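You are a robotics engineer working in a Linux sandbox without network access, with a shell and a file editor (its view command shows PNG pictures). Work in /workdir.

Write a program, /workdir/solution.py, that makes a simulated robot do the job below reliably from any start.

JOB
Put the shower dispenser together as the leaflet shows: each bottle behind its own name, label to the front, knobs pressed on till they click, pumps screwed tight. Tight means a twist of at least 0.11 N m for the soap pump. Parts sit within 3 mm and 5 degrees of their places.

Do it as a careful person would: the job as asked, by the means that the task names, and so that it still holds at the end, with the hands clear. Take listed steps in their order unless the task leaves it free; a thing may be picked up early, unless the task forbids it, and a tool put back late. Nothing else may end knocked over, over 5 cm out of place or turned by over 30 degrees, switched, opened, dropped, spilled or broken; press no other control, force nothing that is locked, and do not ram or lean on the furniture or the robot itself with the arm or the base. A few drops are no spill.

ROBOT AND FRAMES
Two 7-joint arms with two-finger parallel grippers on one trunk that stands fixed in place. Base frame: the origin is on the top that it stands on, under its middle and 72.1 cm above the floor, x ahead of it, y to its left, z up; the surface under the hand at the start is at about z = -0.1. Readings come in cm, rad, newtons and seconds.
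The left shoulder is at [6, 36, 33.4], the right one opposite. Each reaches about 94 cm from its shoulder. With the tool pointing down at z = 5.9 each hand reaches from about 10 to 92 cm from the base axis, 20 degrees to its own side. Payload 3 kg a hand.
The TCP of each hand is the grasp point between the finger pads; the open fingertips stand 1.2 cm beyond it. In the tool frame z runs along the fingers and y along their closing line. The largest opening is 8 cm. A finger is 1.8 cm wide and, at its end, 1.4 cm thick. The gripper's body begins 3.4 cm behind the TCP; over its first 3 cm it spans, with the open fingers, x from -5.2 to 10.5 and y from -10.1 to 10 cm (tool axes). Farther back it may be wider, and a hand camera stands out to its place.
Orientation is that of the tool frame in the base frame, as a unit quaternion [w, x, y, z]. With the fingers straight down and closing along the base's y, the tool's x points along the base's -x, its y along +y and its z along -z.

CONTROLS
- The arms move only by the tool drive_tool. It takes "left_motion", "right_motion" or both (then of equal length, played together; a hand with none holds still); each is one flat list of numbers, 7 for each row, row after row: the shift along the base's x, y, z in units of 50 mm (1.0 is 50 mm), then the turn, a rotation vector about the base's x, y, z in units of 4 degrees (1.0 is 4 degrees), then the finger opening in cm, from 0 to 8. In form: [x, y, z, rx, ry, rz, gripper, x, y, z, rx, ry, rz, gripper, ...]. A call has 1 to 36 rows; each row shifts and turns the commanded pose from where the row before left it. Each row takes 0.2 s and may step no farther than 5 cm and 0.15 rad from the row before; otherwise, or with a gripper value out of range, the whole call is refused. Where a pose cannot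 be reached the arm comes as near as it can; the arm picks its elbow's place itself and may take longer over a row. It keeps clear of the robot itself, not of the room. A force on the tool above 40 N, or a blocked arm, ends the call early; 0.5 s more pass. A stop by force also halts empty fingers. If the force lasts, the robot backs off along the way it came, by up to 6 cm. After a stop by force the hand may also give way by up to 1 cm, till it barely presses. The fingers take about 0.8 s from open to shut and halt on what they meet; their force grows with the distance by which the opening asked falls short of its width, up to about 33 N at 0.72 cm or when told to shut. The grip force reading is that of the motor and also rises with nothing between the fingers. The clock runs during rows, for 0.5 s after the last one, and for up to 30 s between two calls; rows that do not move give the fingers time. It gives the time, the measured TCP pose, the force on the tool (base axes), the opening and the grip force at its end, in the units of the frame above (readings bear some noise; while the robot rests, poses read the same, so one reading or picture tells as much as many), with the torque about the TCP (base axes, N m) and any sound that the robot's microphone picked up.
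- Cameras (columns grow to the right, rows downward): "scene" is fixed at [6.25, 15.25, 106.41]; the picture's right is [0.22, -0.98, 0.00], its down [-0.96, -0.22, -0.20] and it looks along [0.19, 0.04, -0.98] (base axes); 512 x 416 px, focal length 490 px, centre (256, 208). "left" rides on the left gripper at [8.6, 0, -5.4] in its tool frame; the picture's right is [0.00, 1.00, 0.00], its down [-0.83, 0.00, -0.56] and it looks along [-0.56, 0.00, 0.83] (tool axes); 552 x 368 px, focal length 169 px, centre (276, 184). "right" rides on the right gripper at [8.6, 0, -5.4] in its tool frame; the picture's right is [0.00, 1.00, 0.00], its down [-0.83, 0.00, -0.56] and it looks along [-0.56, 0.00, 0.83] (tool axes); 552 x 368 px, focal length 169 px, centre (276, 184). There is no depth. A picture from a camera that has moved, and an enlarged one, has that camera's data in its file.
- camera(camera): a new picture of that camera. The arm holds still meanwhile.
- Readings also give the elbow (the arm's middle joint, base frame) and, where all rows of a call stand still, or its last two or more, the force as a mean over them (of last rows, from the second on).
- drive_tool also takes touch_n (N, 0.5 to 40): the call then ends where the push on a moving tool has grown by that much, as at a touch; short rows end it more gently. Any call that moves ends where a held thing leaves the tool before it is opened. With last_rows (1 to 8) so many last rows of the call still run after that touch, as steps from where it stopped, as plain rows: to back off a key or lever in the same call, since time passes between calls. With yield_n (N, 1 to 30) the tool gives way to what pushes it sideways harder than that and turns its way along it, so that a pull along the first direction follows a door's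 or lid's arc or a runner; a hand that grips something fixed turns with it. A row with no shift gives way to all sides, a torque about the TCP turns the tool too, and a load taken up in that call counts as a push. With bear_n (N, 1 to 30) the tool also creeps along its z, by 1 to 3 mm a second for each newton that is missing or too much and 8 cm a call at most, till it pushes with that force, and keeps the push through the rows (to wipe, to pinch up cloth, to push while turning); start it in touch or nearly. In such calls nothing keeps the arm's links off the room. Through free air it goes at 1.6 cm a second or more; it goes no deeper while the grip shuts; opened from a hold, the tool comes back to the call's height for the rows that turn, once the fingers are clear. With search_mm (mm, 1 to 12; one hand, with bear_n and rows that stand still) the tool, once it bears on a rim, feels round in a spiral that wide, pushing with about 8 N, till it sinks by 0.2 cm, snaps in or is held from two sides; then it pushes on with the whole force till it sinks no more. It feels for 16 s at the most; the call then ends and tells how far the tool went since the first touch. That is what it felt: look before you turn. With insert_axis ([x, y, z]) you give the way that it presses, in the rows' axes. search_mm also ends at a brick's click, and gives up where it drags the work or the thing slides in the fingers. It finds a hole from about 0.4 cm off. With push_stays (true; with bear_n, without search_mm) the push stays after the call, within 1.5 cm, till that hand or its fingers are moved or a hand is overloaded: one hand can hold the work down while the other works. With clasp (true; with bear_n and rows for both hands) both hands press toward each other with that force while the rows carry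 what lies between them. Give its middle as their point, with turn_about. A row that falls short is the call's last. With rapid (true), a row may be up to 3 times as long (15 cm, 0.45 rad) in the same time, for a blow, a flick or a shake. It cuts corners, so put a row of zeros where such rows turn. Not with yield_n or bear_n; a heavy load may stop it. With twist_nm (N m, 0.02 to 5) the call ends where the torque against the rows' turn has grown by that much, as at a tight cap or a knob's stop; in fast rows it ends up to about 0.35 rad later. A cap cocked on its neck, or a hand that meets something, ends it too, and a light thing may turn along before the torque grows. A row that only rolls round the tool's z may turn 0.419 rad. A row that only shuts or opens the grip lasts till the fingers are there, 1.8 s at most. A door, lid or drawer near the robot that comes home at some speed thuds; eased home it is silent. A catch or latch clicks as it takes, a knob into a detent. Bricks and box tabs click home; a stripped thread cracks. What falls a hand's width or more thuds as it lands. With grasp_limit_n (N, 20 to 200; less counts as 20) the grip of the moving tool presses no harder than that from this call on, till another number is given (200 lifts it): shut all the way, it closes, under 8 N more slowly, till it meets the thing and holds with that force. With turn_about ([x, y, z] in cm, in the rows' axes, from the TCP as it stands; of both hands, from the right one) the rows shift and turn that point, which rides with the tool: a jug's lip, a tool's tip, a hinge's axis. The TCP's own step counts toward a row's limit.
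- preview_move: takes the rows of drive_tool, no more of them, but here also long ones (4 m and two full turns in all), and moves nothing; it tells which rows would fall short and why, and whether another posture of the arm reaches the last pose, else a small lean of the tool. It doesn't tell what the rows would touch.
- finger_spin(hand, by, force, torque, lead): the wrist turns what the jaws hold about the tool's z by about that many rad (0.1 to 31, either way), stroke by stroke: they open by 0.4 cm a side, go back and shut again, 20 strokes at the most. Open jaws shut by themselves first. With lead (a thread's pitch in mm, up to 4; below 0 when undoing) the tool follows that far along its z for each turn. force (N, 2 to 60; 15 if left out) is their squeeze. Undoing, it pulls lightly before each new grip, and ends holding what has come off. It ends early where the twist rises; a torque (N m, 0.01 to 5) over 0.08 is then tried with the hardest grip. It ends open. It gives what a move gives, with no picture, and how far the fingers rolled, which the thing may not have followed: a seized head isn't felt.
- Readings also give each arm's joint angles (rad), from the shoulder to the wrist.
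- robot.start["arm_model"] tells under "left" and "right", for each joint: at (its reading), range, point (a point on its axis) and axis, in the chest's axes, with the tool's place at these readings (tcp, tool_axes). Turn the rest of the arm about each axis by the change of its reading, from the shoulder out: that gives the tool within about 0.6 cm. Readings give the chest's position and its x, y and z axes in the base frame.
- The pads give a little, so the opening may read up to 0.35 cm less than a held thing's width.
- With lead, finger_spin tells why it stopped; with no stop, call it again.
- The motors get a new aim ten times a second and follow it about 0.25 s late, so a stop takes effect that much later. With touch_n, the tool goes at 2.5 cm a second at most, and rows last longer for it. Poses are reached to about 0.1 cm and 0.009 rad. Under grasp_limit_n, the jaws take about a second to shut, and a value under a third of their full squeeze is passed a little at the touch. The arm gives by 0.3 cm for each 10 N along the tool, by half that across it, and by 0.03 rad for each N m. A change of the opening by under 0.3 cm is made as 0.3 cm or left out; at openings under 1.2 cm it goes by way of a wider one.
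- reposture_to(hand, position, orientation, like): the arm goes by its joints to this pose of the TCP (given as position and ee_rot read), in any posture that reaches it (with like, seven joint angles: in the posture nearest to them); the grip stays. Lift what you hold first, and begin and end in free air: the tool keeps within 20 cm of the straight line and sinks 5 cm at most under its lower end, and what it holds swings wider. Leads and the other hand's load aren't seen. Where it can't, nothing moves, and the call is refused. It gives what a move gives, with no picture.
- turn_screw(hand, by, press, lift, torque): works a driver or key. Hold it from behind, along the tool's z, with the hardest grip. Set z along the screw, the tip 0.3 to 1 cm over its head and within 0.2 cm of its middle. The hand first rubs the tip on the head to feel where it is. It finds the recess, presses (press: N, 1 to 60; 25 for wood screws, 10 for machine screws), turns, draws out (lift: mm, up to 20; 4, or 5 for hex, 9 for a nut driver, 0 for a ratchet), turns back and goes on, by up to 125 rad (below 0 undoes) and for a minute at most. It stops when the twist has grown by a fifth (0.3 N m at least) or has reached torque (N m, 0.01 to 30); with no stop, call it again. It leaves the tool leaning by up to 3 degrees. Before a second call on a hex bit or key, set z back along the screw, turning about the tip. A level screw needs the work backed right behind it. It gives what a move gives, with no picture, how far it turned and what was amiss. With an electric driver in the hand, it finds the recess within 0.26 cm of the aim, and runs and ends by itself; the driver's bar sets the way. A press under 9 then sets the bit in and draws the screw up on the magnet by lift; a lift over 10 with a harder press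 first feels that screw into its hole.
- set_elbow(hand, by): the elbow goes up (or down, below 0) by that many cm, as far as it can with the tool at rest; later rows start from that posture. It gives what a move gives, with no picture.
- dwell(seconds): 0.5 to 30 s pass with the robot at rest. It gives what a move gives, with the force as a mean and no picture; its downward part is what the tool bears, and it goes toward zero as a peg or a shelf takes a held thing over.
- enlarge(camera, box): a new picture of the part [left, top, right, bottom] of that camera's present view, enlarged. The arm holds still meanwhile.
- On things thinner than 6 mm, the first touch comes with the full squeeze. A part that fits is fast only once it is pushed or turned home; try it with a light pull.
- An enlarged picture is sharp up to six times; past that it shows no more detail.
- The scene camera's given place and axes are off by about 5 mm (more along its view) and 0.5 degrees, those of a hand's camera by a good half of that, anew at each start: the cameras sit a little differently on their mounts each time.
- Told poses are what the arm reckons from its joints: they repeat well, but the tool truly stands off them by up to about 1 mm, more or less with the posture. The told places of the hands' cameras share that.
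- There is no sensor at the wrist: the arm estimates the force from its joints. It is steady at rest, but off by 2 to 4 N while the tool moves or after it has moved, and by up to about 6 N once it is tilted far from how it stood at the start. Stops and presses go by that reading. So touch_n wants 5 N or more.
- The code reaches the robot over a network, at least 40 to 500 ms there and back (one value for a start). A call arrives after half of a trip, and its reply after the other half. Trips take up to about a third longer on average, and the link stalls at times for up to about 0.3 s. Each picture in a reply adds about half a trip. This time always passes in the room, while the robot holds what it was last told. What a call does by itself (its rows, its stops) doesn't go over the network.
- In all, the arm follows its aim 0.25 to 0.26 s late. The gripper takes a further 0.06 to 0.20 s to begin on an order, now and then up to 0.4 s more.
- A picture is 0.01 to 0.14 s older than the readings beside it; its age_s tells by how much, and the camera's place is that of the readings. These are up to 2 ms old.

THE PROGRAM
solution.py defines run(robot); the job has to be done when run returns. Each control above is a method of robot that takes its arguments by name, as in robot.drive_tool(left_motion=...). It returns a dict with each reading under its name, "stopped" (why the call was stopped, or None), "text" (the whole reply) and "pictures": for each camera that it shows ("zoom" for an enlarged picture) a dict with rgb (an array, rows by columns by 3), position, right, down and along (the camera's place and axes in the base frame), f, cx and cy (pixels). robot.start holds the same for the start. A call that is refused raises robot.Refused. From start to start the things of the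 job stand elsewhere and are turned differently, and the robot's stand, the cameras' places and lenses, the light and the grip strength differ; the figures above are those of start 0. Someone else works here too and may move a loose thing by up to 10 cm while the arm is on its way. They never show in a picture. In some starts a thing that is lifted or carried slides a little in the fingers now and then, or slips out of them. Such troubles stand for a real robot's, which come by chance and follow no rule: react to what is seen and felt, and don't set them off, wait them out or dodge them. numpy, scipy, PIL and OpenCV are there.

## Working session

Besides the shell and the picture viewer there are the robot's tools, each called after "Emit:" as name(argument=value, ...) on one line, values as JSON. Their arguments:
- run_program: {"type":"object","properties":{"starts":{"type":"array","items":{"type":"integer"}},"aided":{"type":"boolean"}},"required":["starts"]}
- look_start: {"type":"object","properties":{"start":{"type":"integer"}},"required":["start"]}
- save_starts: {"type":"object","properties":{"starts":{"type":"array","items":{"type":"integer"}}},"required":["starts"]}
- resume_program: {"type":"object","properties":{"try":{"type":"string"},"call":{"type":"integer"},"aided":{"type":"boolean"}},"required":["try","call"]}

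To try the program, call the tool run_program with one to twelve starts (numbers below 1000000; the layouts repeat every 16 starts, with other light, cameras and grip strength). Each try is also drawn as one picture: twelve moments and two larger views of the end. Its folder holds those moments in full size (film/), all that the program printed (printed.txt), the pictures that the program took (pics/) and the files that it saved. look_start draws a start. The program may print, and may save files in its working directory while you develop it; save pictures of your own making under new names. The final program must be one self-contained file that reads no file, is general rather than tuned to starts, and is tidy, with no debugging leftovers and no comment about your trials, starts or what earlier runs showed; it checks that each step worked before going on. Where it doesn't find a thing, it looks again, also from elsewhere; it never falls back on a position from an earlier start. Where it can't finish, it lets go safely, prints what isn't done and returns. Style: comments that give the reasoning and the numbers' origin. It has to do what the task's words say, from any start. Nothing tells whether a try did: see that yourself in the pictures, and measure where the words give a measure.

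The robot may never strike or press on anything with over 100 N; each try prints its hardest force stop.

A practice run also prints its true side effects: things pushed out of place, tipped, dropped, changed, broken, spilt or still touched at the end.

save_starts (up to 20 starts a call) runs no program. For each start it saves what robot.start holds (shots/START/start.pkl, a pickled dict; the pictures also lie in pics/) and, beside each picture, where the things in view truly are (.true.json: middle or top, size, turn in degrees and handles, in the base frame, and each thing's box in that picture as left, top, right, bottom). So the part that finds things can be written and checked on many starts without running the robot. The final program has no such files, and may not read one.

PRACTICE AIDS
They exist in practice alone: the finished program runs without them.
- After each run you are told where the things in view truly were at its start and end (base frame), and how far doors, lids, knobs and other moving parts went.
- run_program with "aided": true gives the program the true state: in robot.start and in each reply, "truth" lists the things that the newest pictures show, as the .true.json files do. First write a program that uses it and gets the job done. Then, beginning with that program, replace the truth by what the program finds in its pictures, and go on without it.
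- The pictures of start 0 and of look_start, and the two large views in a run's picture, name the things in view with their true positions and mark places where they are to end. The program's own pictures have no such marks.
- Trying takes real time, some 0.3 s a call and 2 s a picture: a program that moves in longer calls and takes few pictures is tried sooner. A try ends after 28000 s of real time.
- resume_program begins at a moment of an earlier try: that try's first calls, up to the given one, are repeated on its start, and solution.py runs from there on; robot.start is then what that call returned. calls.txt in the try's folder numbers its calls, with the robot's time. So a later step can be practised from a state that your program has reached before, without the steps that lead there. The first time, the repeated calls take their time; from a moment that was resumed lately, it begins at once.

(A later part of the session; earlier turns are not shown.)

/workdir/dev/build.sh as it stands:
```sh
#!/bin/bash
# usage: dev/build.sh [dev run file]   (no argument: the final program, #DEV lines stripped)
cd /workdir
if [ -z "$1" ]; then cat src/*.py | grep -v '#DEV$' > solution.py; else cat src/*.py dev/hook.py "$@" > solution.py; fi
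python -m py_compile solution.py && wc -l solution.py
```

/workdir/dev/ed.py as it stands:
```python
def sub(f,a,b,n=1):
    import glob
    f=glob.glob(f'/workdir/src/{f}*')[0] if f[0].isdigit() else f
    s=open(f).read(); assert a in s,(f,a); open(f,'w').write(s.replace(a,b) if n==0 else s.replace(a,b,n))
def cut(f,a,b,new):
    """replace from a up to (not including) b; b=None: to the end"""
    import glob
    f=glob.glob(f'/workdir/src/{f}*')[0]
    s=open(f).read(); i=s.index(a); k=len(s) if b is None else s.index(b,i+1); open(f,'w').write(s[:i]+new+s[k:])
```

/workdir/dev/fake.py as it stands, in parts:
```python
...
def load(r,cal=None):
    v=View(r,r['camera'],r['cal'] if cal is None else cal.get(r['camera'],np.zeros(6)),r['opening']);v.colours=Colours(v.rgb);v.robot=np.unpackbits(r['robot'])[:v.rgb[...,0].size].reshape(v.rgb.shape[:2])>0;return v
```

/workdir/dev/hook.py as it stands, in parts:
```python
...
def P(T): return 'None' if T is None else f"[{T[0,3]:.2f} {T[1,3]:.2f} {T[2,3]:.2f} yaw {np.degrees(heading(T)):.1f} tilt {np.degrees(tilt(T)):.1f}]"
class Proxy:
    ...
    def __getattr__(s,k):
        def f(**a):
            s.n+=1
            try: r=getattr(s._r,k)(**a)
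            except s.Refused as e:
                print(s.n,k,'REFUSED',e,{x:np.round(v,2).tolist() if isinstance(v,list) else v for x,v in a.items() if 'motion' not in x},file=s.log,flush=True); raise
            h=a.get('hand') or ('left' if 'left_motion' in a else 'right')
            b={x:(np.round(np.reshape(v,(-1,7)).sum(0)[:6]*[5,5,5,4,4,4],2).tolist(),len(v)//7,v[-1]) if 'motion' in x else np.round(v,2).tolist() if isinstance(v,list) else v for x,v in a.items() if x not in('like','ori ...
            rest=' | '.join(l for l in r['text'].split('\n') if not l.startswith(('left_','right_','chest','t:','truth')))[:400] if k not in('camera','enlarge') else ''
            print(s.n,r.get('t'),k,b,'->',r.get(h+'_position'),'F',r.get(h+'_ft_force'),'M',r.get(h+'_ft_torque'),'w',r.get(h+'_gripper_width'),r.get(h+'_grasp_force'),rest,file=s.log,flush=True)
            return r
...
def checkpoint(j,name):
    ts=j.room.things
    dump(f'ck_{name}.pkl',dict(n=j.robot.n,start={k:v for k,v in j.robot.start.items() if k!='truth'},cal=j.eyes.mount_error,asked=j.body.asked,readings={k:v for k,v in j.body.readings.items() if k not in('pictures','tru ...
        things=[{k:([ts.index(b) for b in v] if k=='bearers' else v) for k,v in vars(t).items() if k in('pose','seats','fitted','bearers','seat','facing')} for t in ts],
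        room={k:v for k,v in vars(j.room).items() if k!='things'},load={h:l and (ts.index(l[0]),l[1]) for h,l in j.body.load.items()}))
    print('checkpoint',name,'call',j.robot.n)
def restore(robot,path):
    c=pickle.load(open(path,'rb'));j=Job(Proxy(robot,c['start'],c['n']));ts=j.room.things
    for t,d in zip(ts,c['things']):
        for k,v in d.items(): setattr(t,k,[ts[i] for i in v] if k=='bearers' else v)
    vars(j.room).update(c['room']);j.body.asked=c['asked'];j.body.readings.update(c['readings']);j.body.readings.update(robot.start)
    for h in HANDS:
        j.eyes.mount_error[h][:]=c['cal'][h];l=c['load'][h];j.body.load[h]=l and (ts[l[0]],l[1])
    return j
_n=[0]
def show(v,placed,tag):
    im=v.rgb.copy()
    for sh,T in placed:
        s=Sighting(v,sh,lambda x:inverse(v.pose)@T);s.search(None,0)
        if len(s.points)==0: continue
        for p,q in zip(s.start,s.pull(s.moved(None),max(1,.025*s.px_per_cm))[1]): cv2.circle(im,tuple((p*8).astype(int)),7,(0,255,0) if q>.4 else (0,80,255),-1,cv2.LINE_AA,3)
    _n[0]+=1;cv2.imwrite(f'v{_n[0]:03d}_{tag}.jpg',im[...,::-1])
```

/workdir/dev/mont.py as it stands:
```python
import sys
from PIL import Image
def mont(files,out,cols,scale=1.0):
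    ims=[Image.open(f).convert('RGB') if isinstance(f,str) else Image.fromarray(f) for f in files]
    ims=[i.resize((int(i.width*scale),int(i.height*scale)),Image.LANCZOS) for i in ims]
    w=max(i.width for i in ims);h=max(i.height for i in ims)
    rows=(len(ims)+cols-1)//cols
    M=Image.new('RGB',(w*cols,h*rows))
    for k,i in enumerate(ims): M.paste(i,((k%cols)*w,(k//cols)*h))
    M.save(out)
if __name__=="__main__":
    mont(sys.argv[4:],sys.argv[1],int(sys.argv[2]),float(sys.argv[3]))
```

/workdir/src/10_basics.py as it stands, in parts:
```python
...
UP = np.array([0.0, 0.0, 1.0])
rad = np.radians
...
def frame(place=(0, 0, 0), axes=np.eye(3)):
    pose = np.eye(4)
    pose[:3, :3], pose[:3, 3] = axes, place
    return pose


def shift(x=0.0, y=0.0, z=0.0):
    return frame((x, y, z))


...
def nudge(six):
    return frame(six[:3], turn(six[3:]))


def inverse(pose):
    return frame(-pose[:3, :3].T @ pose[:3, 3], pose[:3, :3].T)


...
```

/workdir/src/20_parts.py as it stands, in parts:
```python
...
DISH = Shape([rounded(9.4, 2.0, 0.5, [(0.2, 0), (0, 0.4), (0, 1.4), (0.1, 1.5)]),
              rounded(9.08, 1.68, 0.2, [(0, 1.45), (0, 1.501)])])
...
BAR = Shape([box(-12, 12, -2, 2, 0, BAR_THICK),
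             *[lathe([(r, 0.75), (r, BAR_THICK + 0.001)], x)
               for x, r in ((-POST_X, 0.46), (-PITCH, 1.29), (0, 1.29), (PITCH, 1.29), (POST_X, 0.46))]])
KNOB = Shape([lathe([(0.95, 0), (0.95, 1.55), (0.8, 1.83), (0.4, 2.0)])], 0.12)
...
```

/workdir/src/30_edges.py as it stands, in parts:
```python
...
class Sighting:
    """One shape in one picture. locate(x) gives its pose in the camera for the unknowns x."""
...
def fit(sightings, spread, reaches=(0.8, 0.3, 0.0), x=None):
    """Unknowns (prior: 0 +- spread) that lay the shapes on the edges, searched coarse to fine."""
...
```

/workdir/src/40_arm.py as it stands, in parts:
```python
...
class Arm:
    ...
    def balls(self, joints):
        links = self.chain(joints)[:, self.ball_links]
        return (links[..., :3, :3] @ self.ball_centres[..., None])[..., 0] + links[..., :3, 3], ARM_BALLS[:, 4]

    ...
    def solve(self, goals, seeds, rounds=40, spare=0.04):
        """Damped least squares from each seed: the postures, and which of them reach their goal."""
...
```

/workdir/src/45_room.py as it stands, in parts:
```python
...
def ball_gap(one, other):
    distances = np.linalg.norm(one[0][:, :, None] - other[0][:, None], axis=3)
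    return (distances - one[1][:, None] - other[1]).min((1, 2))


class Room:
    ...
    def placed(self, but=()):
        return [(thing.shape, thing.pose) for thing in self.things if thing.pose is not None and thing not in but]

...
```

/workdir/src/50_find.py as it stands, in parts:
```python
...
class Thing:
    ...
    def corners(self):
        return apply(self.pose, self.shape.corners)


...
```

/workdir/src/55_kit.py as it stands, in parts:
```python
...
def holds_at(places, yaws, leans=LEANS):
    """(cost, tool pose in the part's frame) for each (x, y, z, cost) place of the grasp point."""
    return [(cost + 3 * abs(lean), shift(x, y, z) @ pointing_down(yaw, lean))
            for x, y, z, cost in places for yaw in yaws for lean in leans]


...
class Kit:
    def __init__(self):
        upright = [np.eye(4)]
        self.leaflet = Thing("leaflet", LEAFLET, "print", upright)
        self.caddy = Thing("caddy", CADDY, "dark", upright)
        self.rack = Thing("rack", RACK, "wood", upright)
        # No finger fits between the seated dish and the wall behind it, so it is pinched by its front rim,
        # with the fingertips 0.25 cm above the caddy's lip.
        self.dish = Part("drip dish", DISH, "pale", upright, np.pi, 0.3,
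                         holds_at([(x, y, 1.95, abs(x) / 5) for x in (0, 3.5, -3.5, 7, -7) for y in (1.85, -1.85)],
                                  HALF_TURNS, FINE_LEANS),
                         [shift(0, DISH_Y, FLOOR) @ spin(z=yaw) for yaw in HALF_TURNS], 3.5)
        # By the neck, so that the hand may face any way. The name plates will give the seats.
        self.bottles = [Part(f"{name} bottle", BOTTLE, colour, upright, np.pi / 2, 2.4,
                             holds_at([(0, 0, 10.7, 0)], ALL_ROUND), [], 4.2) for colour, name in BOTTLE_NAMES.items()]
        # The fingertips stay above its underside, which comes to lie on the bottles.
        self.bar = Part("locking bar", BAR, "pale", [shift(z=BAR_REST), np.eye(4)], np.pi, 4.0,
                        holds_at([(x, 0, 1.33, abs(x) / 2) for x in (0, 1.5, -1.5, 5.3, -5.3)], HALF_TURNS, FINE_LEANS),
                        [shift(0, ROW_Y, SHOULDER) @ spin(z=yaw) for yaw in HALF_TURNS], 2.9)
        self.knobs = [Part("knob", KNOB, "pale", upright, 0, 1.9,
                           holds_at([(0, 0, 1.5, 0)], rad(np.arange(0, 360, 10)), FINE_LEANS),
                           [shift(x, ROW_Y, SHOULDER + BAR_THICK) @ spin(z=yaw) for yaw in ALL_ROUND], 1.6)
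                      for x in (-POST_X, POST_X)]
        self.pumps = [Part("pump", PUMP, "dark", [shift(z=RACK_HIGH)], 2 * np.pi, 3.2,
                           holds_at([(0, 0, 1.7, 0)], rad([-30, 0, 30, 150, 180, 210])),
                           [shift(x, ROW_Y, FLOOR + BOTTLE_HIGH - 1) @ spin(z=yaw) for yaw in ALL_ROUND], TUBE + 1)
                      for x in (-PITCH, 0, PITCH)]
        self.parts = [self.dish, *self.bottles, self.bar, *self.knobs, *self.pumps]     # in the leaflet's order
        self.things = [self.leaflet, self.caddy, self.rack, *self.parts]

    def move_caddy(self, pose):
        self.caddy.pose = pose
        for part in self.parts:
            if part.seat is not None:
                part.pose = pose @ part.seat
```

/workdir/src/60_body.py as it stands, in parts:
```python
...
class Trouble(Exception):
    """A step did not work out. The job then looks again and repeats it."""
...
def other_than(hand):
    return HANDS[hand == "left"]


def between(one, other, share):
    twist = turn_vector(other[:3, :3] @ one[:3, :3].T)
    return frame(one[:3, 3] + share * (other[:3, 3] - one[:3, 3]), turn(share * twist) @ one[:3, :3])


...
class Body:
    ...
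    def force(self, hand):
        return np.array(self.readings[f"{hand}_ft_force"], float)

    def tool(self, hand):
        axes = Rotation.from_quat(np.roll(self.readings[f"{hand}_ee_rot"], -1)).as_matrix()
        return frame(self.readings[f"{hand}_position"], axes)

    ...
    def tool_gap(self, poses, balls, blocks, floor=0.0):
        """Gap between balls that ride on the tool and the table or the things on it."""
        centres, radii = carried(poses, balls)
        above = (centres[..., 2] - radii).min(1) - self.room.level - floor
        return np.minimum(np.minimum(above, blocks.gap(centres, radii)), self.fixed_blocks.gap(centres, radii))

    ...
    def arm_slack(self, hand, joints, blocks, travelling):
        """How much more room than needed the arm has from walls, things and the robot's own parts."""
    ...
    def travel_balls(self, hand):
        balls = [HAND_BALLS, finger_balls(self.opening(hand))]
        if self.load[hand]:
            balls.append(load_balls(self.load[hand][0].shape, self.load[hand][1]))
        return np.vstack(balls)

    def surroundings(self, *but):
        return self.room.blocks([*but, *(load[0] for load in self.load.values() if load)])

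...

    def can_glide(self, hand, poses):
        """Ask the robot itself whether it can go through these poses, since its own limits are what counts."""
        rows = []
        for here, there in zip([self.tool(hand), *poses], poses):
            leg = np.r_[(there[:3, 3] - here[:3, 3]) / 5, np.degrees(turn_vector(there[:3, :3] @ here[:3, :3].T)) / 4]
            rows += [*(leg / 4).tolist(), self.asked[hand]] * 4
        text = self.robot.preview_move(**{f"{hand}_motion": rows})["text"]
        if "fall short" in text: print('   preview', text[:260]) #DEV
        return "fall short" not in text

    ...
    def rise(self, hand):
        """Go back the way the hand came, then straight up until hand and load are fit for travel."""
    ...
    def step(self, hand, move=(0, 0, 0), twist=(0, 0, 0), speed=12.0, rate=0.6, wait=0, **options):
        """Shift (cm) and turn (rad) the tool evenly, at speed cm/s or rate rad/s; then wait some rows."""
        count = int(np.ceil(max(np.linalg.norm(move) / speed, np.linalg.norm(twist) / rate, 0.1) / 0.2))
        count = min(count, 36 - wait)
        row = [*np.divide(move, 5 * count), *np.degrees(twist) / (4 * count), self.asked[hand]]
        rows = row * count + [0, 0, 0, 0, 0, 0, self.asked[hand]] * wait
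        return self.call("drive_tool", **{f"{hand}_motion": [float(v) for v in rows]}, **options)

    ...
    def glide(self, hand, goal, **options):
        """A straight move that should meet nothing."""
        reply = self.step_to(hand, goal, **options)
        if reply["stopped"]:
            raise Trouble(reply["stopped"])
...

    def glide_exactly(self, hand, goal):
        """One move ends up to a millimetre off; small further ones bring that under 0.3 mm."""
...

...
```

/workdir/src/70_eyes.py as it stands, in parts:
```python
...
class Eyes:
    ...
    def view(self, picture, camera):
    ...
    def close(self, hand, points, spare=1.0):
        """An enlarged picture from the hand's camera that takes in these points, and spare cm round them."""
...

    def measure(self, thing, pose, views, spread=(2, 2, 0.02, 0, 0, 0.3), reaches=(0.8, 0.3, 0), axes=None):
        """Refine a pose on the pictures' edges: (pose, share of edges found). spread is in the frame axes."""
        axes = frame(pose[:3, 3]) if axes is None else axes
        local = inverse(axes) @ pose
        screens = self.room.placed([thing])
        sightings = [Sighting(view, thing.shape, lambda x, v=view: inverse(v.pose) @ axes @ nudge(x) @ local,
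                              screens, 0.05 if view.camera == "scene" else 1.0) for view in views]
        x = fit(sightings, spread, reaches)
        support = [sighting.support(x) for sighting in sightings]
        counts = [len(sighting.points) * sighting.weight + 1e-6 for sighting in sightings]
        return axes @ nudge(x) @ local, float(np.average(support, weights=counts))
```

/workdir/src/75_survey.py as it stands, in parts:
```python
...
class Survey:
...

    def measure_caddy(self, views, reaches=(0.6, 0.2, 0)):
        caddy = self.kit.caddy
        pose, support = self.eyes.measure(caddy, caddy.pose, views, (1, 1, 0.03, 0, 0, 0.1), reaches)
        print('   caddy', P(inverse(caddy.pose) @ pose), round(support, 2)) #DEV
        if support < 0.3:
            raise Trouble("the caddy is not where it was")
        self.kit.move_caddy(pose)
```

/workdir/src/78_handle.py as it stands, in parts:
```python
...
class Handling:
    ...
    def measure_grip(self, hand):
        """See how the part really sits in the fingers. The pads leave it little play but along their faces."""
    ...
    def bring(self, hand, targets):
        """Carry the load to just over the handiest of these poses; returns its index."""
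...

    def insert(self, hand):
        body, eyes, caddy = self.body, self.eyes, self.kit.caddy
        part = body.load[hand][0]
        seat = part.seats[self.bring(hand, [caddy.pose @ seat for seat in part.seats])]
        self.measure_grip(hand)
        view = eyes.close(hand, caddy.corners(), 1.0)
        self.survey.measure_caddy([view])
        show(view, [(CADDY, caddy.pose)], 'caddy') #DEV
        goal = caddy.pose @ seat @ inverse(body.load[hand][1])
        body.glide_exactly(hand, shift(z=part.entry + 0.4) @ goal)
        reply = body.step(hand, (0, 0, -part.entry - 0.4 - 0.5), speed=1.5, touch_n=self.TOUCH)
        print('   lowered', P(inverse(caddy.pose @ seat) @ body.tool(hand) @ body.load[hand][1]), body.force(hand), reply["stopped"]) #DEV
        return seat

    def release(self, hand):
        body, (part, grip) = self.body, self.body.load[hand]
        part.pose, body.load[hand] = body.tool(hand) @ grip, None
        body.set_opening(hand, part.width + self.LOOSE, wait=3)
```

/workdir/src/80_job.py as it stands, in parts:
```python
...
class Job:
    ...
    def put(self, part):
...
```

View /tmp/m.png

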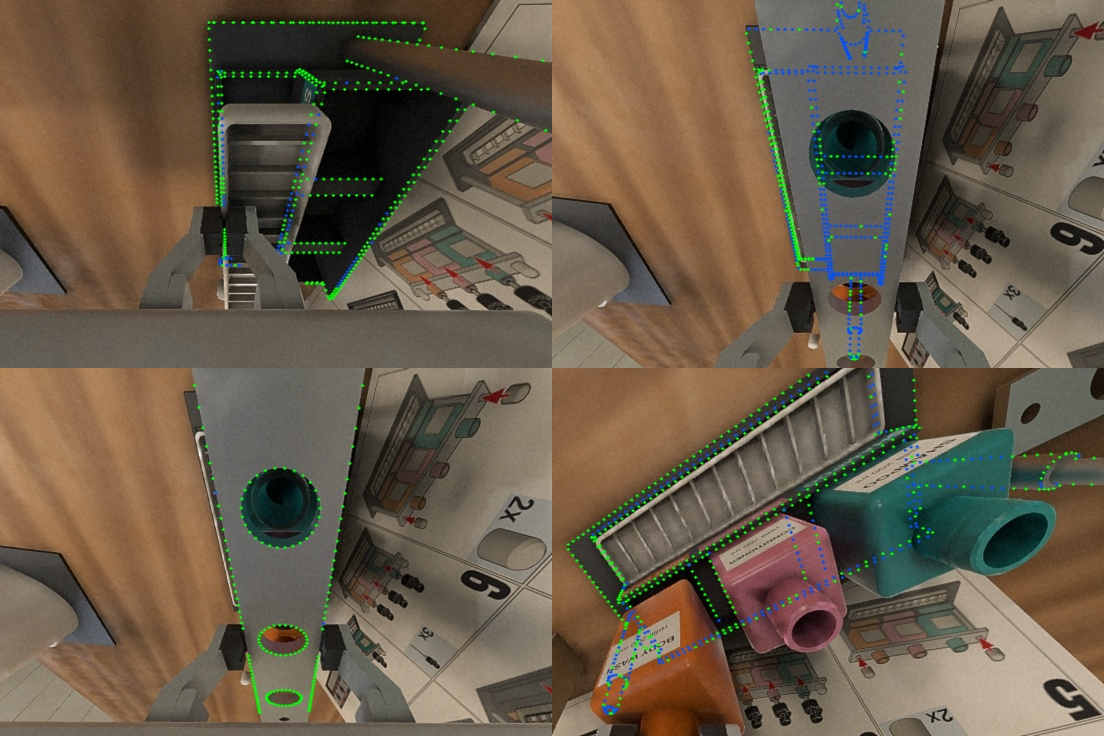

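```bash
cd /workdir
python - <<'E'
import sys; sys.path.insert(0,'dev')
from ed import *
cut('70','    def measure(self',None,'''    def measure(self, thing, pose, views, spread=(2, 2, 0.02, 0, 0, 0.3), reaches=(0.8, 0.3, 0), axes=None, riders=()):
        """Refine a pose on the pictures' edges: (pose, share of edges found).

        spread is in the frame axes. riders are things that sit on this one and move with it."""
        axes = frame(pose[:3, 3]) if axes is None else axes
        sightings = []
        for member, place in [(thing, pose), *((rider, rider.pose) for rider in riders)]:
            sightings += [Sighting(view, member.shape,
                                   lambda x, v=view, local=inverse(axes) @ place: inverse(v.pose) @ axes @ nudge(x) @ local,
                                   self.room.placed([member]), 0.05 if view.camera == "scene" else 1.0) for view in views]
        x = fit(sightings, spread, reaches)
        support = [sighting.support(x) for sighting in sightings]
        counts = [len(sighting.points) * sighting.weight + 1e-6 for sighting in sightings]
        return axes @ nudge(x) @ inverse(axes) @ pose, float(np.average(support, weights=counts))


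''')
cut('75','    def measure_caddy',None,'''    def measure_caddy(self, views, reaches=(0.6, 0.2, 0)):
        caddy = self.kit.caddy
        pose, support = self.eyes.measure(caddy, caddy.pose, views, (1, 1, 0.03, 0, 0, 0.1), reaches, riders=self.kit.seated())
        print('   caddy', P(inverse(caddy.pose) @ pose), round(support, 2)) #DEV
        if support < 0.3:
            raise Trouble("the caddy is not where it was")
        self.kit.move_caddy(pose)
        show(views[0], [(t.shape, t.pose) for t in [caddy, *self.kit.seated()]], 'caddy', self.room) #DEV


''')
sub('55','''    def move_caddy(self, pose):
        self.caddy.pose = pose
        for part in self.parts:
            if part.seat is not None:
                part.pose = pose @ part.seat
''','''    def seated(self):
        return [part for part in self.parts if part.seat is not None]

    def move_caddy(self, pose):
        self.caddy.pose = pose
        for part in self.seated():
            part.pose = pose @ part.seat
''')
sub('55','''2 * np.pi, 3.2,
                           holds_at([(0, 0, 1.7, 0)], rad([-30, 0, 30, 150, 180, 210])),''','''2 * np.pi, 2.3,
                           holds_at([(0, 0, 4.0, 0)], rad([-25, 0, 25, 155, 180, 205]), (0,)),''')
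sub('60','''    def can_glide(self''','''    def is_free(self, hand, goal):
        """Whether the tool, with its load, can go straight from here to a pose close by."""
        poses = np.array([between(self.tool(hand), goal, share) for share in np.linspace(0, 1, 7)])
        joints, good = self.arms[hand].solve(poses, [self.joints(hand)] * len(poses))
        blocks = self.surroundings()
        slacks = np.array([self.arm_slack(hand, joints, blocks, False),
                           self.tool_gap(poses, self.travel_balls(hand), blocks) - 1,
                           ball_gap(self.balls(hand, joints), self.balls(other_than(hand))) - self.NEAR_GAP])
        return good.all() and np.all(slacks >= np.minimum(slacks[:, :1] - 0.1, 0))

    def can_glide(self''')
cut('78','    def insert(self','    def release','''    def aim(self, hand):
        """Bring the load over its seat and measure the two from there. Returns the seat."""
        body, eyes, caddy = self.body, self.eyes, self.kit.caddy
        part = body.load[hand][0]
        seat = part.seats[self.bring(hand, [caddy.pose @ seat for seat in part.seats])]
        if part.shape is BAR:
            # The bar hides what it goes onto, so the hand steps aside for the picture.
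            here = body.tool(hand)
            asides = [frame(side * here[:3, 1] + back * here[:3, 0] * (1, 1, 0) + 1.5 * UP) @ here
                      for back in (3, 0) for side in np.array([-5, 5]) * np.sign(here[:3, 1] @ caddy.pose[:3, 1])]
            body.glide(hand, next((aside for aside in asides if body.is_free(hand, aside)), here), speed=5.0)
        self.measure_grip(hand)
        self.survey.measure_caddy([eyes.close(hand, caddy.corners(), 1.0)])
        return seat

    def hold_at(self, hand, pose):
        self.body.glide_exactly(hand, pose @ inverse(self.body.load[hand][1]))

    def lower(self, hand, pose, beyond=0.5, force=TOUCH, speed=1.5):
        """Let the load down toward a pose until it meets something. Returns how far above it that is."""
        body, (part, grip) = self.body, self.body.load[hand]
        reply = body.step(hand, UP * (pose[2, 3] - (body.tool(hand) @ grip)[2, 3] - beyond), speed=speed, touch_n=force)
        part.pose = body.tool(hand) @ grip
        print('   lowered', P(inverse(pose) @ part.pose), body.force(hand), bool(reply["stopped"])) #DEV
        return part.pose[2, 3] - pose[2, 3]

    def insert(self, hand):
        part, caddy = self.body.load[hand][0], self.kit.caddy
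        seat = self.aim(hand)
        height = part.entry + 0.4
        if part.shape is DISH:
            # It has 1 mm of play to the wall behind it, so it passes the wall's top farther out.
            self.hold_at(hand, caddy.pose @ shift(0, -0.5, height) @ seat)
            height = 0.8
            self.lower(hand, caddy.pose @ shift(z=height) @ seat, beyond=0)
        self.hold_at(hand, caddy.pose @ shift(z=height) @ seat)
        self.lower(hand, caddy.pose @ seat)
        return seat

''')
sub('dev/hook.py','''def show(v,placed,tag):
    im=v.rgb.copy()
    for sh,T in placed:
        s=Sighting(v,sh,lambda x:inverse(v.pose)@T);''','''def show(v,placed,tag,room=None):
    im=v.rgb.copy()
    for sh,T in placed:
        s=Sighting(v,sh,lambda x:inverse(v.pose)@T,[p for p in room.placed() if p[1] is not T] if room else ());''')
sub('dev/hook.py',"('left_','right_','chest','t:','truth')","('left_','right_','chest','t:','truth','left joints allow','right joints allow')")
E
cat > dev/r1.py <<'E'
def run(robot):
    j=restore(robot,'/workdir/runs/018_start2/ck_a.pkl');t0=time.time();H=j.handling;b=j.body
    for k,p in enumerate(j.kit.parts[:8]):
        h,seat=j.put(p)
        if k>=5: checkpoint(j,f'{k}on')
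        if k==7: break
        if p.shape is KNOB:
            for f in (12,18,24,30):
                if H.lower(h,j.kit.caddy.pose@seat,1.2,f,.6)<-.1: break
                print(b.readings['text'][-300:])
        H.release(h);p.seat=seat;j.kit.move_caddy(j.kit.caddy.pose);j.body.rise(h);checkpoint(j,k);print(time.time()-t0,time.process_time())
E
dev/build.sh dev/r1.py
```

```text
1801 solution.py
```

Emit:
resume_program(try="018_start2", call=39, aided=true)

```text
start 2: the program crashed; ended at 474 s after 240 calls; force stops 0; side effects: sd pump0 is still touched; picture: runs/019_start2/film.png
truly, at the start (base frame, cm): dispenser caddy middle [40.7, -19.9, 5.7], turned -82.0 degrees; drip dish middle [29.3, -40.5, 0.4], turned -75.0 degrees; shampoo bottle middle [23.4, 5.8, 5.6], turned -66.0 degrees; conditioner bottle middle [26.1, 17.1, 5.6], turned -66.0 degrees; body wash bottle middle [15.9, -12.8, 5.6], turned -105.0 degrees; locking bar middle [39.6, 8.2, 1.0], turned -84.0 degrees; lock knob middle [38.3, -38.4, 0.7], turned -95.0 degrees; lock knob middle [39.3, -51.8, 0.7], turned -117.0 degrees; soap pump middle [44.9, -41.6, 6.9], turned -84.0 degrees; soap pump middle [45.7, -48.5, 6.9], turned -84.0 degrees; soap pump middle [46.4, -55.5, 6.9], turned -84.0 degrees; leaflet middle [59.2, -25.0, 12.9], turned -84.0 degrees
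truly, at the end (base frame, cm): dispenser caddy middle [40.7, -19.9, 5.7], turned -81.0 degrees; drip dish middle [37.9, -20.2, 1.2], turned -82.0 degrees; shampoo bottle middle [41.9, -12.9, 6.4], turned -82.0 degrees; conditioner bottle middle [42.9, -19.5, 6.4], turned -82.0 degrees; body wash bottle middle [44.0, -26.2, 6.4], turned -81.0 degrees; locking bar middle [43.0, -19.6, 9.9], turned -81.0 degrees; lock knob middle [44.5, -30.2, 11.3], turned -116.0 degrees; lock knob middle [41.2, -8.9, 11.3], turned -88.0 degrees; soap pump middle [45.0, -41.5, 6.9], turned -84.0 degrees; soap pump middle [45.7, -48.5, 6.9], turned -84.0 degrees; soap pump middle [46.4, -55.5, 6.9], turned -84.0 degrees; leaflet middle [59.2, -25.0, 12.9], turned -84.0 degrees
, 0.0, 0.0], [0.0, 1.0, 0.0], [0.0, 0.0, 1.0]]
stopped in row 15 (left hand): the force on the tool changed by as much as was asked; the commanded pose now lies on the row's line, as far along as the tool got
   lowered [-0.09 0.01 0.06 yaw -0.4 tilt 0.3] [-0.6 -0.4  1.5] True
ool's z of: [4.712, -1.92]
chest position: [-0.01, 0.01, 33.42]
chest axes: [[1.0, 0.0, 0.0], [0.0, 1.0, 0.0], [0.0, 0.0, 1.0]]
heard: snap
stopped in row 9 (left hand): the force on the tool changed by as much as was asked; the commanded pose now lies on the row's line, as far along as the tool got
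   lowered [-0.12 0.01 0.05 yaw -0.4 tilt 0.3] [-0.6  1.   0. ] True
about the tool's z of: [4.712, -1.92]
chest position: [-0.01, 0.01, 33.42]
chest axes: [[1.0, 0.0, 0.0], [0.0, 1.0, 0.0], [0.0, 0.0, 1.0]]
stopped in row 11 (left hand): the force on the tool changed by as much as was asked; the commanded pose now lies on the row's line, as far along as the tool got
   lowered [-0.11 0.01 0.05 yaw -0.4 tilt 0.3] [-8.4 12.6 19.6] False
sp_force: 0.1
right_joint angles: [-0.339, -0.134, -0.01, 1.845, -0.002, 1.429, -0.002]
right_elbow: [9.69, -37.42, 65.78]
left joints allow a turn about the tool's z of: [4.712, -1.92]
chest position: [-0.02, 0.02, 33.42]
chest axes: [[1.0, 0.0, 0.0003], [0.0, 1.0, -0.0002], [-0.0003, 0.0002, 1.0]]
checkpoint 6 call 268
509.5362799167633 14.713751741
take pump right 0.17 [0.00 0.00 4.00 yaw -155.0 tilt 180.0] [-0.13 -0.02 -0.    2.72 -0.    0.44  0.89]
   legs 2 drift [-0.01 -0.    0.01 -0.    0.01  0.   -0.01]
find pump 0.7 [45.91 -41.43 9.19 yaw -84.6 tilt 0.0]
Traceback (most recent call last):
  File "solution.py", line 1794, in run
    h,seat=j.put(p)
           ~~~~~^^^
  File "solution.py", line 1743, in put
    hand = handling.take(part, handling.ways(part, [caddy.pose @ seat for seat in part.seats]))
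  File "solution.py", line 1644, in take
    body.glide(hand, part.pose @ hold, speed=2.5, touch_n=self.TOUCH)
    ~~~~~~~~~~^^^^^^^^^^^^^^^^^^^^^^^^^^^^^^^^^^^^^^^^^^^^^^^^^^^^^^^
  File "solution.py", line 1224, in glide
    raise Trouble(reply["stopped"])
<run_path>.Trouble: stopped in row 19 (right hand): the force on the tool changed by as much as was asked; the commanded pose now lies on the row's line, as far along as the tool got
```

```bash
cd /workdir && grep -v -e '^chest' -e joint -e elbow -e "z of" -e sp_force runs/019_start2/printed.txt | cut -c1-150 | grep -v -e label -e drift -e '^stopped'; grep -n -e heard runs/019_start2/trace.txt | cut -c1-250;  tail -7 runs/019_start2/trace.txt | cut -c1-220
```

```text
take drip dish left 1.62 [3.50 1.85 1.95 yaw -0.0 tilt 180.0] [ 1.3   1.14 -0.    1.09 -0.    0.92 -0.01]
   no way reposture_to was refused: it found no way there; nothing moved
take drip dish left 1.73 [3.50 -1.85 1.95 yaw 180.0 tilt 180.0] [ 1.25  1.14 -0.    1.07 -0.    0.92 -3.2 ]
   no way reposture_to was refused: it found no way there; nothing moved
take drip dish left 1.73 [0.00 1.85 1.95 yaw -0.0 tilt 171.4] [ 1.3   1.2   0.    1.01  0.    0.78 -0.01]
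   no way reposture_to was refused: it found no way there; nothing moved
take drip dish left 1.81 [3.50 -1.85 1.95 yaw -0.0 tilt 180.0] [ 1.25  1.14 -0.    1.08 -0.    0.92 -0.06]
   no way reposture_to was refused: it found no way there; nothing moved
take drip dish left 1.87 [0.00 -1.85 1.95 yaw 180.0 tilt 171.4] [ 1.25  1.21  0.01  1.    0.01  0.79 -3.21]
   no way reposture_to was refused: it found no way there; nothing moved
take drip dish left 2.02 [0.00 -1.85 1.95 yaw -0.0 tilt 171.4] [ 1.25  1.21  0.01  1.    0.01  0.79 -0.07]
   no way reposture_to was refused: it found no way there; nothing moved
take drip dish left 2.14 [0.00 1.85 1.95 yaw -0.0 tilt 162.8] [ 1.29  1.12  0.    1.21  0.    0.5  -0.02]
find drip dish 0.6 [29.40 -40.48 -0.22 yaw 105.0 tilt 0.0]
   width 0.2
   grip [0.01 0.   0.01] [-0.21  0.78 -0.33] 0.61
   grip [-0.01  0.    0.02] [ 0.34 -1.03 -0.04] 0.68
   caddy [0.01 0.23 -0.00 yaw -1.1 tilt 0.0] 0.73
   lowered [-0.02 0.57 0.13 yaw -0.2 tilt 0.0] [-0.4  0.5 -0.6] False
   lowered [-0.03 0.15 0.19 yaw 0.1 tilt 0.1] [-1.2 -0.9  0.8] True
checkpoint 0 call 82
80.97568464279175 4.356386062
find shampoo bottle 0.67 [23.41 5.76 -0.19 yaw 23.9 tilt 0.0]
take shampoo bottle right 0.08 [0.00 0.00 10.70 yaw -90.0 tilt 180.0] [ 1.03  0.17  0.13  2.56 -0.06  0.41  0.8 ]
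find shampoo bottle 0.66 [23.39 5.75 -0.19 yaw 23.9 tilt 0.0]
   width 2.22
   grip [-0.06 -0.02  0.05] [-0.31  0.78 -0.25] 0.84
   grip [-0.02 -0.03 -0.04] [-0.05  0.1  -0.25] 0.85
   caddy [0.05 -0.25 0.05 yaw 1.1 tilt 0.0] 0.7
   lowered [0.05 0.10 0.14 yaw -0.0 tilt 0.3] [1.9 0.  2. ] True
checkpoint 1 call 116
160.88603448867798 6.141160526
take conditioner bottle right 0.1 [0.00 0.00 10.70 yaw -90.0 tilt 180.0] [ 1.21  0.41  0.    2.16 -0.    0.57  0.81]
find conditioner bottle 0.72 [26.05 17.00 -0.20 yaw 23.5 tilt 0.0]
   width 2.22
   grip [-0.06 -0.    0.01] [-0.26  0.01  0.16] 0.84
   grip [ 0.03 -0.02  0.01] [-0.19  0.15  0.07] 0.84
   caddy [-0.01 -0.00 0.06 yaw -0.2 tilt 0.0] 0.71
   lowered [-0.05 0.01 0.10 yaw -0.0 tilt 0.1] [1.9 1.3 1.4] True
checkpoint 2 call 144
231.09518241882324 7.885561217
take body wash bottle left 0.19 [0.00 0.00 10.70 yaw -120.0 tilt 180.0] [ 1.37  0.27 -0.    2.41 -0.    0.47  0.57]
find body wash bottle 0.7 [15.86 -12.76 -0.23 yaw 75.0 tilt 0.0]
   width 2.36
   grip [-0.12 -0.01  0.06] [-0.23  0.09 -0.53] 0.81
   grip [-0.02  0.01  0.05] [ 0.04  0.47 -0.39] 0.84
   caddy [-0.05 0.05 -0.00 yaw -0.1 tilt 0.0] 0.73
   lowered [0.00 0.05 0.01 yaw 0.3 tilt 0.2] [-1.5 -1.7  0.9] True
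checkpoint 3 call 173
300.8044972419739 9.722764931
take locking bar left 0.25 [0.00 0.00 1.33 yaw -0.0 tilt 180.0] [ 0.69  0.41 -0.    2.56  0.    0.17 -0.77]
find locking bar 0.67 [39.59 8.18 0.67 yaw 96.3 tilt 0.0]
   width 3.94
   grip [-0.04 -0.    0.02] [-0.1   0.29 -0.16] 0.82
   grip [ 0.01 -0.    0.01] [0.03 0.01 0.16] 0.84
   caddy [0.06 0.05 -0.00 yaw 0.3 tilt 0.0] 0.77
   lowered [-0.03 0.00 0.05 yaw -0.2 tilt 0.1] [-0.6  2.1 -2.4] True
checkpoint 4 call 200
350.58231806755066 11.405289356
take knob right 1.85 [0.00 0.00 1.50 yaw 180.0 tilt 171.4] [-0.64  0.4   0.09  2.81 -0.25 -0.2  -0.34]
find knob 0.81 [39.16 -51.79 -0.17 yaw -0.8 tilt 0.0]
   width 1.8
   grip [ 0.1   0.02 -0.04] [-0.32 -0.51 -0.  ] 0.85
   grip [ 0.03 -0.03 -0.  ] [ 0.19 -0.93  0.  ] 0.86
   caddy [0.03 -0.05 0.06 yaw -0.0 tilt 0.0] 0.67
   lowered [0.03 0.06 1.38 yaw -0.2 tilt 0.3] [ 2.4  0.1 -0.4] True
checkpoint 5on call 227
   lowered [-0.10 0.01 0.42 yaw -0.2 tilt 0.3] [ 2.7  0.8 -1.1] True
   lowered [-0.06 0.01 0.22 yaw -0.2 tilt 0.3] [1.8 1.4 0.3] True
   lowered [-0.06 0.10 -0.23 yaw 0.0 tilt 0.1] [-1.3  1.6 -3.7] True
checkpoint 5 call 233
426.7962770462036 12.873067708
take knob left 2.58 [0.00 0.00 1.50 yaw 170.0 tilt 154.2] [ 1.38  1.27 -0.29  0.98 -0.19  0.72  1.28]
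   no way reposture_to was refused: it found no way there; nothing moved
take knob left 2.88 [0.00 0.00 1.50 yaw 170.0 tilt 162.8] [ 1.28  1.29 -0.15  0.86 -0.15  0.85  1.17]
find knob 0.77 [38.24 -38.41 -0.19 yaw 2.0 tilt 0.0]
   width 1.78
   grip [ 0.03 -0.04  0.03] [ 0.14 -1.56 -0.  ] 0.83
   grip [0.01 0.01 0.03] [-0.17 -0.11 -0.  ] 0.83
   caddy [-0.09 -0.06 0.00 yaw -0.0 tilt 0.0] 0.71
   lowered [-0.02 -0.03 1.09 yaw -0.3 tilt 0.3] [ 1.5  0.2 -1.2] True
checkpoint 6on call 260
   lowered [-0.08 -0.03 0.20 yaw -0.3 tilt 0.3] [-0.8 -0.6  0.7] True
   lowered [-0.09 0.01 0.06 yaw -0.4 tilt 0.3] [-0.6 -0.4  1.5] True
heard: snap
   lowered [-0.12 0.01 0.05 yaw -0.4 tilt 0.3] [-0.6  1.   0. ] True
   lowered [-0.11 0.01 0.05 yaw -0.4 tilt 0.3] [-8.4 12.6 19.6] False
checkpoint 6 call 268
509.5362799167633 14.713751741
take pump right 0.17 [0.00 0.00 4.00 yaw -155.0 tilt 180.0] [-0.13 -0.02 -0.    2.72 -0.    0.44  0.89]
find pump 0.7 [45.91 -41.43 9.19 yaw -84.6 tilt 0.0]
Traceback (most recent call last):
  File "solution.py", line 1794, in run
    h,seat=j.put(p)
           ~~~~~^^^
  File "solution.py", line 1743, in put
    hand = handling.take(part, handling.ways(part, [caddy.pose @ seat for seat in part.seats]))
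  File "solution.py", line 1644, in take
    body.glide(hand, part.pose @ hold, speed=2.5, touch_n=self.TOUCH)
    ~~~~~~~~~~^^^^^^^^^^^^^^^^^^^^^^^^^^^^^^^^^^^^^^^^^^^^^^^^^^^^^^^
  File "solution.py", line 1224, in glide
    raise Trouble(reply["stopped"])
<run_path>.Trouble: stopped in row 19 (right hand): the force on the tool changed by as much as was asked; the commanded pose now lies on the row's li
191:230 389.0 drive_tool {'right_motion': ([0.0, 0.0, -1.42, 0.0, 0.0, 0.0], 12, 0.0), 'touch_n': 24} -> [41.33, -8.74, 11.69] F [-1.3, 1.6, -3.7] M [-0.01, 0.17, -0.08] w 1.8 31.7 heard: snap | stopped in row 10 (right hand): the force on the tool c
223:262 442.3 drive_tool {'left_motion': ([0.0, 0.0, -1.4, 0.0, 0.0, 0.0], 12, 0.0), 'touch_n': 18} -> [44.47, -30.17, 11.94] F [-0.6, -0.4, 1.5] M [0.0, -0.02, 0.1] w 1.78 31.8 heard: snap | stopped in row 9 (left hand): the force on the tool change
273 463.8 drive_tool {'right_motion': ([0.06, -0.02, -7.06, -0.14, 0.21, 0.22], 3, 3.6999999999999997), 'touch_n': 12.0} -> [45.98, -41.41, 22.79] F [1.2, -0.2, 0.8] M [-0.05, 0.3, -0.23] w 3.68 0.1 
274 465.1 dwell {'seconds': 0.5} -> [45.98, -41.41, 22.8] F [1.1, -0.1, 0.8] M [-0.05, 0.28, -0.23] w 3.68 0.0 
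275 None enlarge {'camera': 'right', 'box': [200, 116, 328, 202]} -> None F None M None w None None 
276 466.8 drive_tool {'right_motion': ([-0.07, -0.02, -0.01, -0.1, 0.06, -1.29], 3, 3.6999999999999997)} -> [45.93, -41.42, 22.8] F [0.7, 0.2, 0.3] M [-0.16, 0.21, -0.21] w 3.68 0.1 
277 468.1 drive_tool {'right_motion': ([-0.02, -0.01, -0.01, 0.24, -0.27, -0.02], 3, 3.6999999999999997)} -> [45.93, -41.42, 22.79] F [0.8, 0.1, 0.3] M [-0.14, 0.22, -0.21] w 3.68 0.1 
278 469.4 drive_tool {'right_motion': ([-0.02, -0.01, 0.0, 0.24, -0.27, -0.02], 3, 3.6999999999999997)} -> [45.92, -41.43, 22.79] F [0.9, 0.1, -0.3] M [0.02, 0.13, -0.04] w 3.68 0.1 
279 473.8 drive_tool {'right_motion': ([-0.01, -0.0, -9.6, -0.24, 0.27, -0.02], 20, 3.6999999999999997), 'touch_n': 7.0} -> [45.85, -41.43, 14.68] F [1.4, -0.6, 0.8] M [-0.16, 0.15, 0.02] w 3.68 0.8 stopped in row 19 (ri
```

```bash
cd /workdir && ls runs/019_start2/*.jpg runs/019_start2/film | tr '\n' ' '; R=runs/019_start2; python dev/mont.py /tmp/m.png 3 1 $R/v008* $R/v020* $R/v023* $R/v024* $R/v028* $R/v029*
```

```text
runs/019_start2/v001_pick.jpg runs/019_start2/v002_grip.jpg runs/019_start2/v003_grip.jpg runs/019_start2/v004_caddy.jpg runs/019_start2/v005_pick.jpg runs/019_start2/v006_grip.jpg runs/019_start2/v007_grip.jpg runs/019_start2/v008_caddy.jpg runs/019_start2/v009_pick.jpg runs/019_start2/v010_grip.jpg runs/019_start2/v011_grip.jpg runs/019_start2/v012_caddy.jpg runs/019_start2/v013_pick.jpg runs/019_start2/v014_grip.jpg runs/019_start2/v015_grip.jpg runs/019_start2/v016_caddy.jpg runs/019_start2/v017_pick.jpg runs/019_start2/v018_grip.jpg runs/019_start2/v019_grip.jpg runs/019_start2/v020_caddy.jpg runs/019_start2/v021_pick.jpg runs/019_start2/v022_grip.jpg runs/019_start2/v023_grip.jpg runs/019_start2/v024_caddy.jpg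 runs/019_start2/v025_pick.jpg runs/019_start2/v026_grip.jpg runs/019_start2/v027_grip.jpg runs/019_start2/v028_caddy.jpg runs/019_start2/v029_pick.jpg  runs/019_start2/film: 00_0s.png 01_30s.png 02_52s.png 03_80s.png 04_104s.png 05_132s.png 06_156s.png 07_199s.png 08_252s.png 09_312s.png 10_392s.png 11_474s.png 
```

View /tmp/m.png

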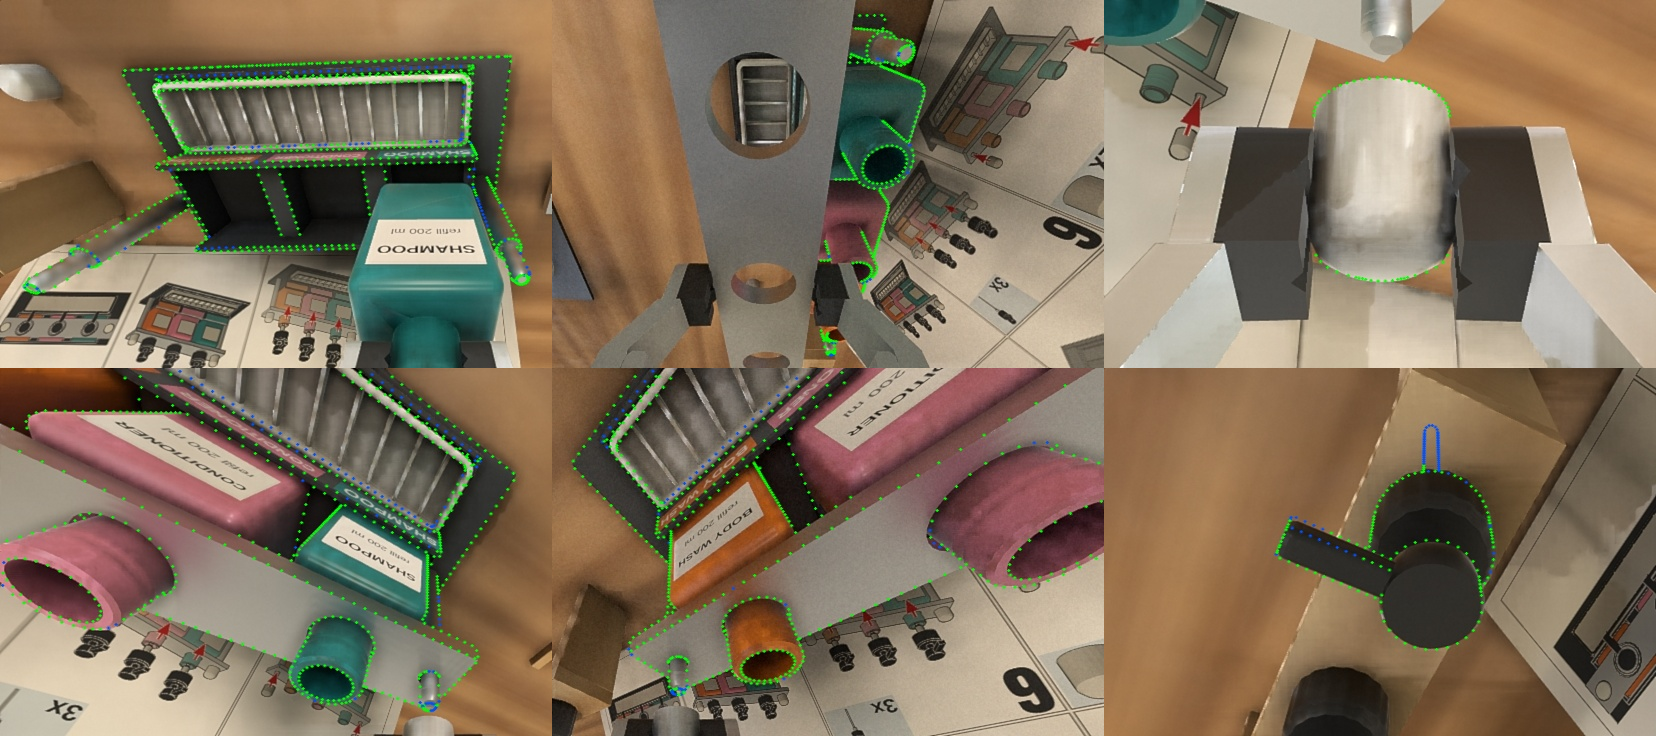

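```bash
cd /workdir && head -16 runs/019_start2/trace.txt | cut -c1-290; sed -n '38,46p' runs/018_start2/trace.txt | cut -c1-200; R=runs/019_start2; python dev/mont.py /tmp/m.png 2 1.4 $R/v003* $R/v004*
```

```text
40 58.9 reposture_to {'hand': 'right', 'position': [54.85, -53.77, 34.0]} -> [54.86, -53.87, 34.01] F [1.1, -0.1, -0.1] M [0.07, 0.1, -0.13] w 8.0 0.0 
41 reposture_to REFUSED it found no way there; nothing moved {'hand': 'left', 'position': [28.12, -34.71, 19.87], 'like': [1.24, 0.75, 0.03, 1.3, 0.0, 1.1, -0.16], 'orientation': [-0.01, 0.65, 0.76, -0.01]}
42 60.6 reposture_to {'hand': 'right', 'position': [54.85, -53.78, 48.0]} -> [54.87, -53.76, 47.98] F [0.6, -0.5, -0.1] M [-0.09, 0.07, -0.03] w 8.0 0.1 
43 reposture_to REFUSED it found no way there; nothing moved {'hand': 'left', 'position': [30.27, -36.64, 18.96], 'like': [1.25, 0.86, -0.0, 1.13, -0.0, 1.15, -3.2], 'orientation': [0.0, 0.79, -0.61, 0.0]}
44 63.2 reposture_to {'hand': 'right', 'position': [57.99, -35.99, 48.0]} -> [57.96, -36.14, 48.0] F [0.4, 0.4, -0.8] M [-0.04, -0.02, -0.24] w 8.0 0.1 
45 reposture_to REFUSED it found no way there; nothing moved {'hand': 'left', 'position': [30.36, -38.94, 20.69], 'like': [1.18, 0.7, 0.08, 1.51, 0.03, 0.51, -0.21], 'orientation': [0.16, 0.64, 0.74, -0.13]}
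46 65.5 reposture_to {'hand': 'right', 'position': [54.85, -53.78, 48.0]} -> [54.86, -53.75, 47.99] F [0.8, -0.1, 1.2] M [0.0, -0.03, 0.04] w 8.0 0.0 
47 reposture_to REFUSED it found no way there; nothing moved {'hand': 'left', 'position': [30.27, -36.64, 18.96], 'like': [1.25, 0.86, -0.0, 1.13, -0.0, 1.15, -0.06], 'orientation': [0.0, 0.61, 0.79, -0.0]}
48 reposture_to REFUSED it found no way there; nothing moved {'hand': 'left', 'position': [31.17, -40.02, 18.96], 'like': [1.25, 0.9, 0.01, 1.09, 0.01, 0.99, -3.2], 'orientation': [0.05, 0.79, -0.61, 0.06]}
49 reposture_to REFUSED it found no way there; nothing moved {'hand': 'left', 'position': [31.17, -40.02, 18.96], 'like': [1.25, 0.9, 0.01, 1.09, 0.01, 0.99, -0.06], 'orientation': [0.06, 0.61, 0.79, -0.05]}
50 69.2 reposture_to {'hand': 'left', 'position': [32.99, -37.27, 21.06]} -> [32.98, -37.27, 21.02] F [1.6, 1.6, 0.1] M [-0.14, 0.15, 0.12] w 8.0 0.0 
51 None preview_move {'left_motion': ([0.01, -0.0, 0.04, 0.0, -0.17, -0.11], 16, 8.0)} -> None F None M None w None None every row is in reach
52 71.0 drive_tool {'left_motion': ([0.0, 0.0, 0.0, 0.0, 0.0, 0.0], 1, 1.7)} -> [32.98, -37.26, 21.03] F [1.1, 2.4, 0.3] M [-0.27, 0.11, 0.16] w 1.66 0.0 
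53 79.8 drive_tool {'left_motion': ([-5.38, -3.71, -17.81, -0.16, 3.11, 2.41], 8, 1.7), 'touch_n': 12.0} -> [27.63, -40.91, 3.23] F [1.1, 1.1, -0.2] M [-0.21, 0.05, 0.1] w 1.66 0.0 
54 81.0 dwell {'seconds': 0.5} -> [54.94, -53.68, 48.01] F [0.6, -0.7, 0.8] M [0.11, -0.07, -0.2] w 8.0 0.0 
55 None enlarge {'camera': 'left', 'box': [130, 0, 552, 281]} -> None F None M None w None None 
38 None enlarge {'camera': 'right', 'box': [112, 213, 259, 311]} -> None F None M None w None None 
39 None camera {'camera': 'right'} -> None F None M None w None None 
40 68.7 reposture_to {'hand': 'right', 'position': [45.45, -50.36, 48.0]} -> [45.45, -50.4, 48.05] F [1.1, -0.7, -0.6] M [-0.03, 0.19, -0.1] w 8.0 0.1 
41 71.3 reposture_to {'hand': 'left', 'position': [30.84, -37.43, 20.37]} -> [30.8, -37.45, 20.39] F [-0.1, -0.2, 1.0] M [0.01, 0.03, 0.26] w 8.0 0.1 
42 None preview_move {'left_motion': ([0.04, 0.02, -0.02, -0.06, -0.06, -0.26], 16, 8.0)} -> None F None M None w None None every row is in reach
43 73.0 drive_tool {'left_motion': ([0.0, 0.0, 0.0, 0.0, 0.0, 0.0], 1, 1.7)} -> [30.81, -37.45, 20.36] F [-0.1, -0.2, 0.9] M [0.02, 0.02, 0.26] w 1.66 0.1 left joints allow a turn about the tool's z o
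44 81.6 drive_tool {'left_motion': ([-4.12, -0.14, -17.14, 5.48, -0.02, -0.02], 8, 1.7), 'touch_n': 12.0} -> [26.78, -37.53, 3.31] F [-1.0, 0.1, 0.3] M [-0.14, -0.02, 0.19] w 1.66 0.0 left joints allo
45 82.8 dwell {'seconds': 0.5} -> [45.46, -50.38, 48.03] F [0.8, -0.5, 0.4] M [-0.14, 0.09, -0.09] w 8.0 0.0 
46 None enlarge {'camera': 'left', 'box': [133, 94, 480, 325]} -> None F None M None w None None 
```

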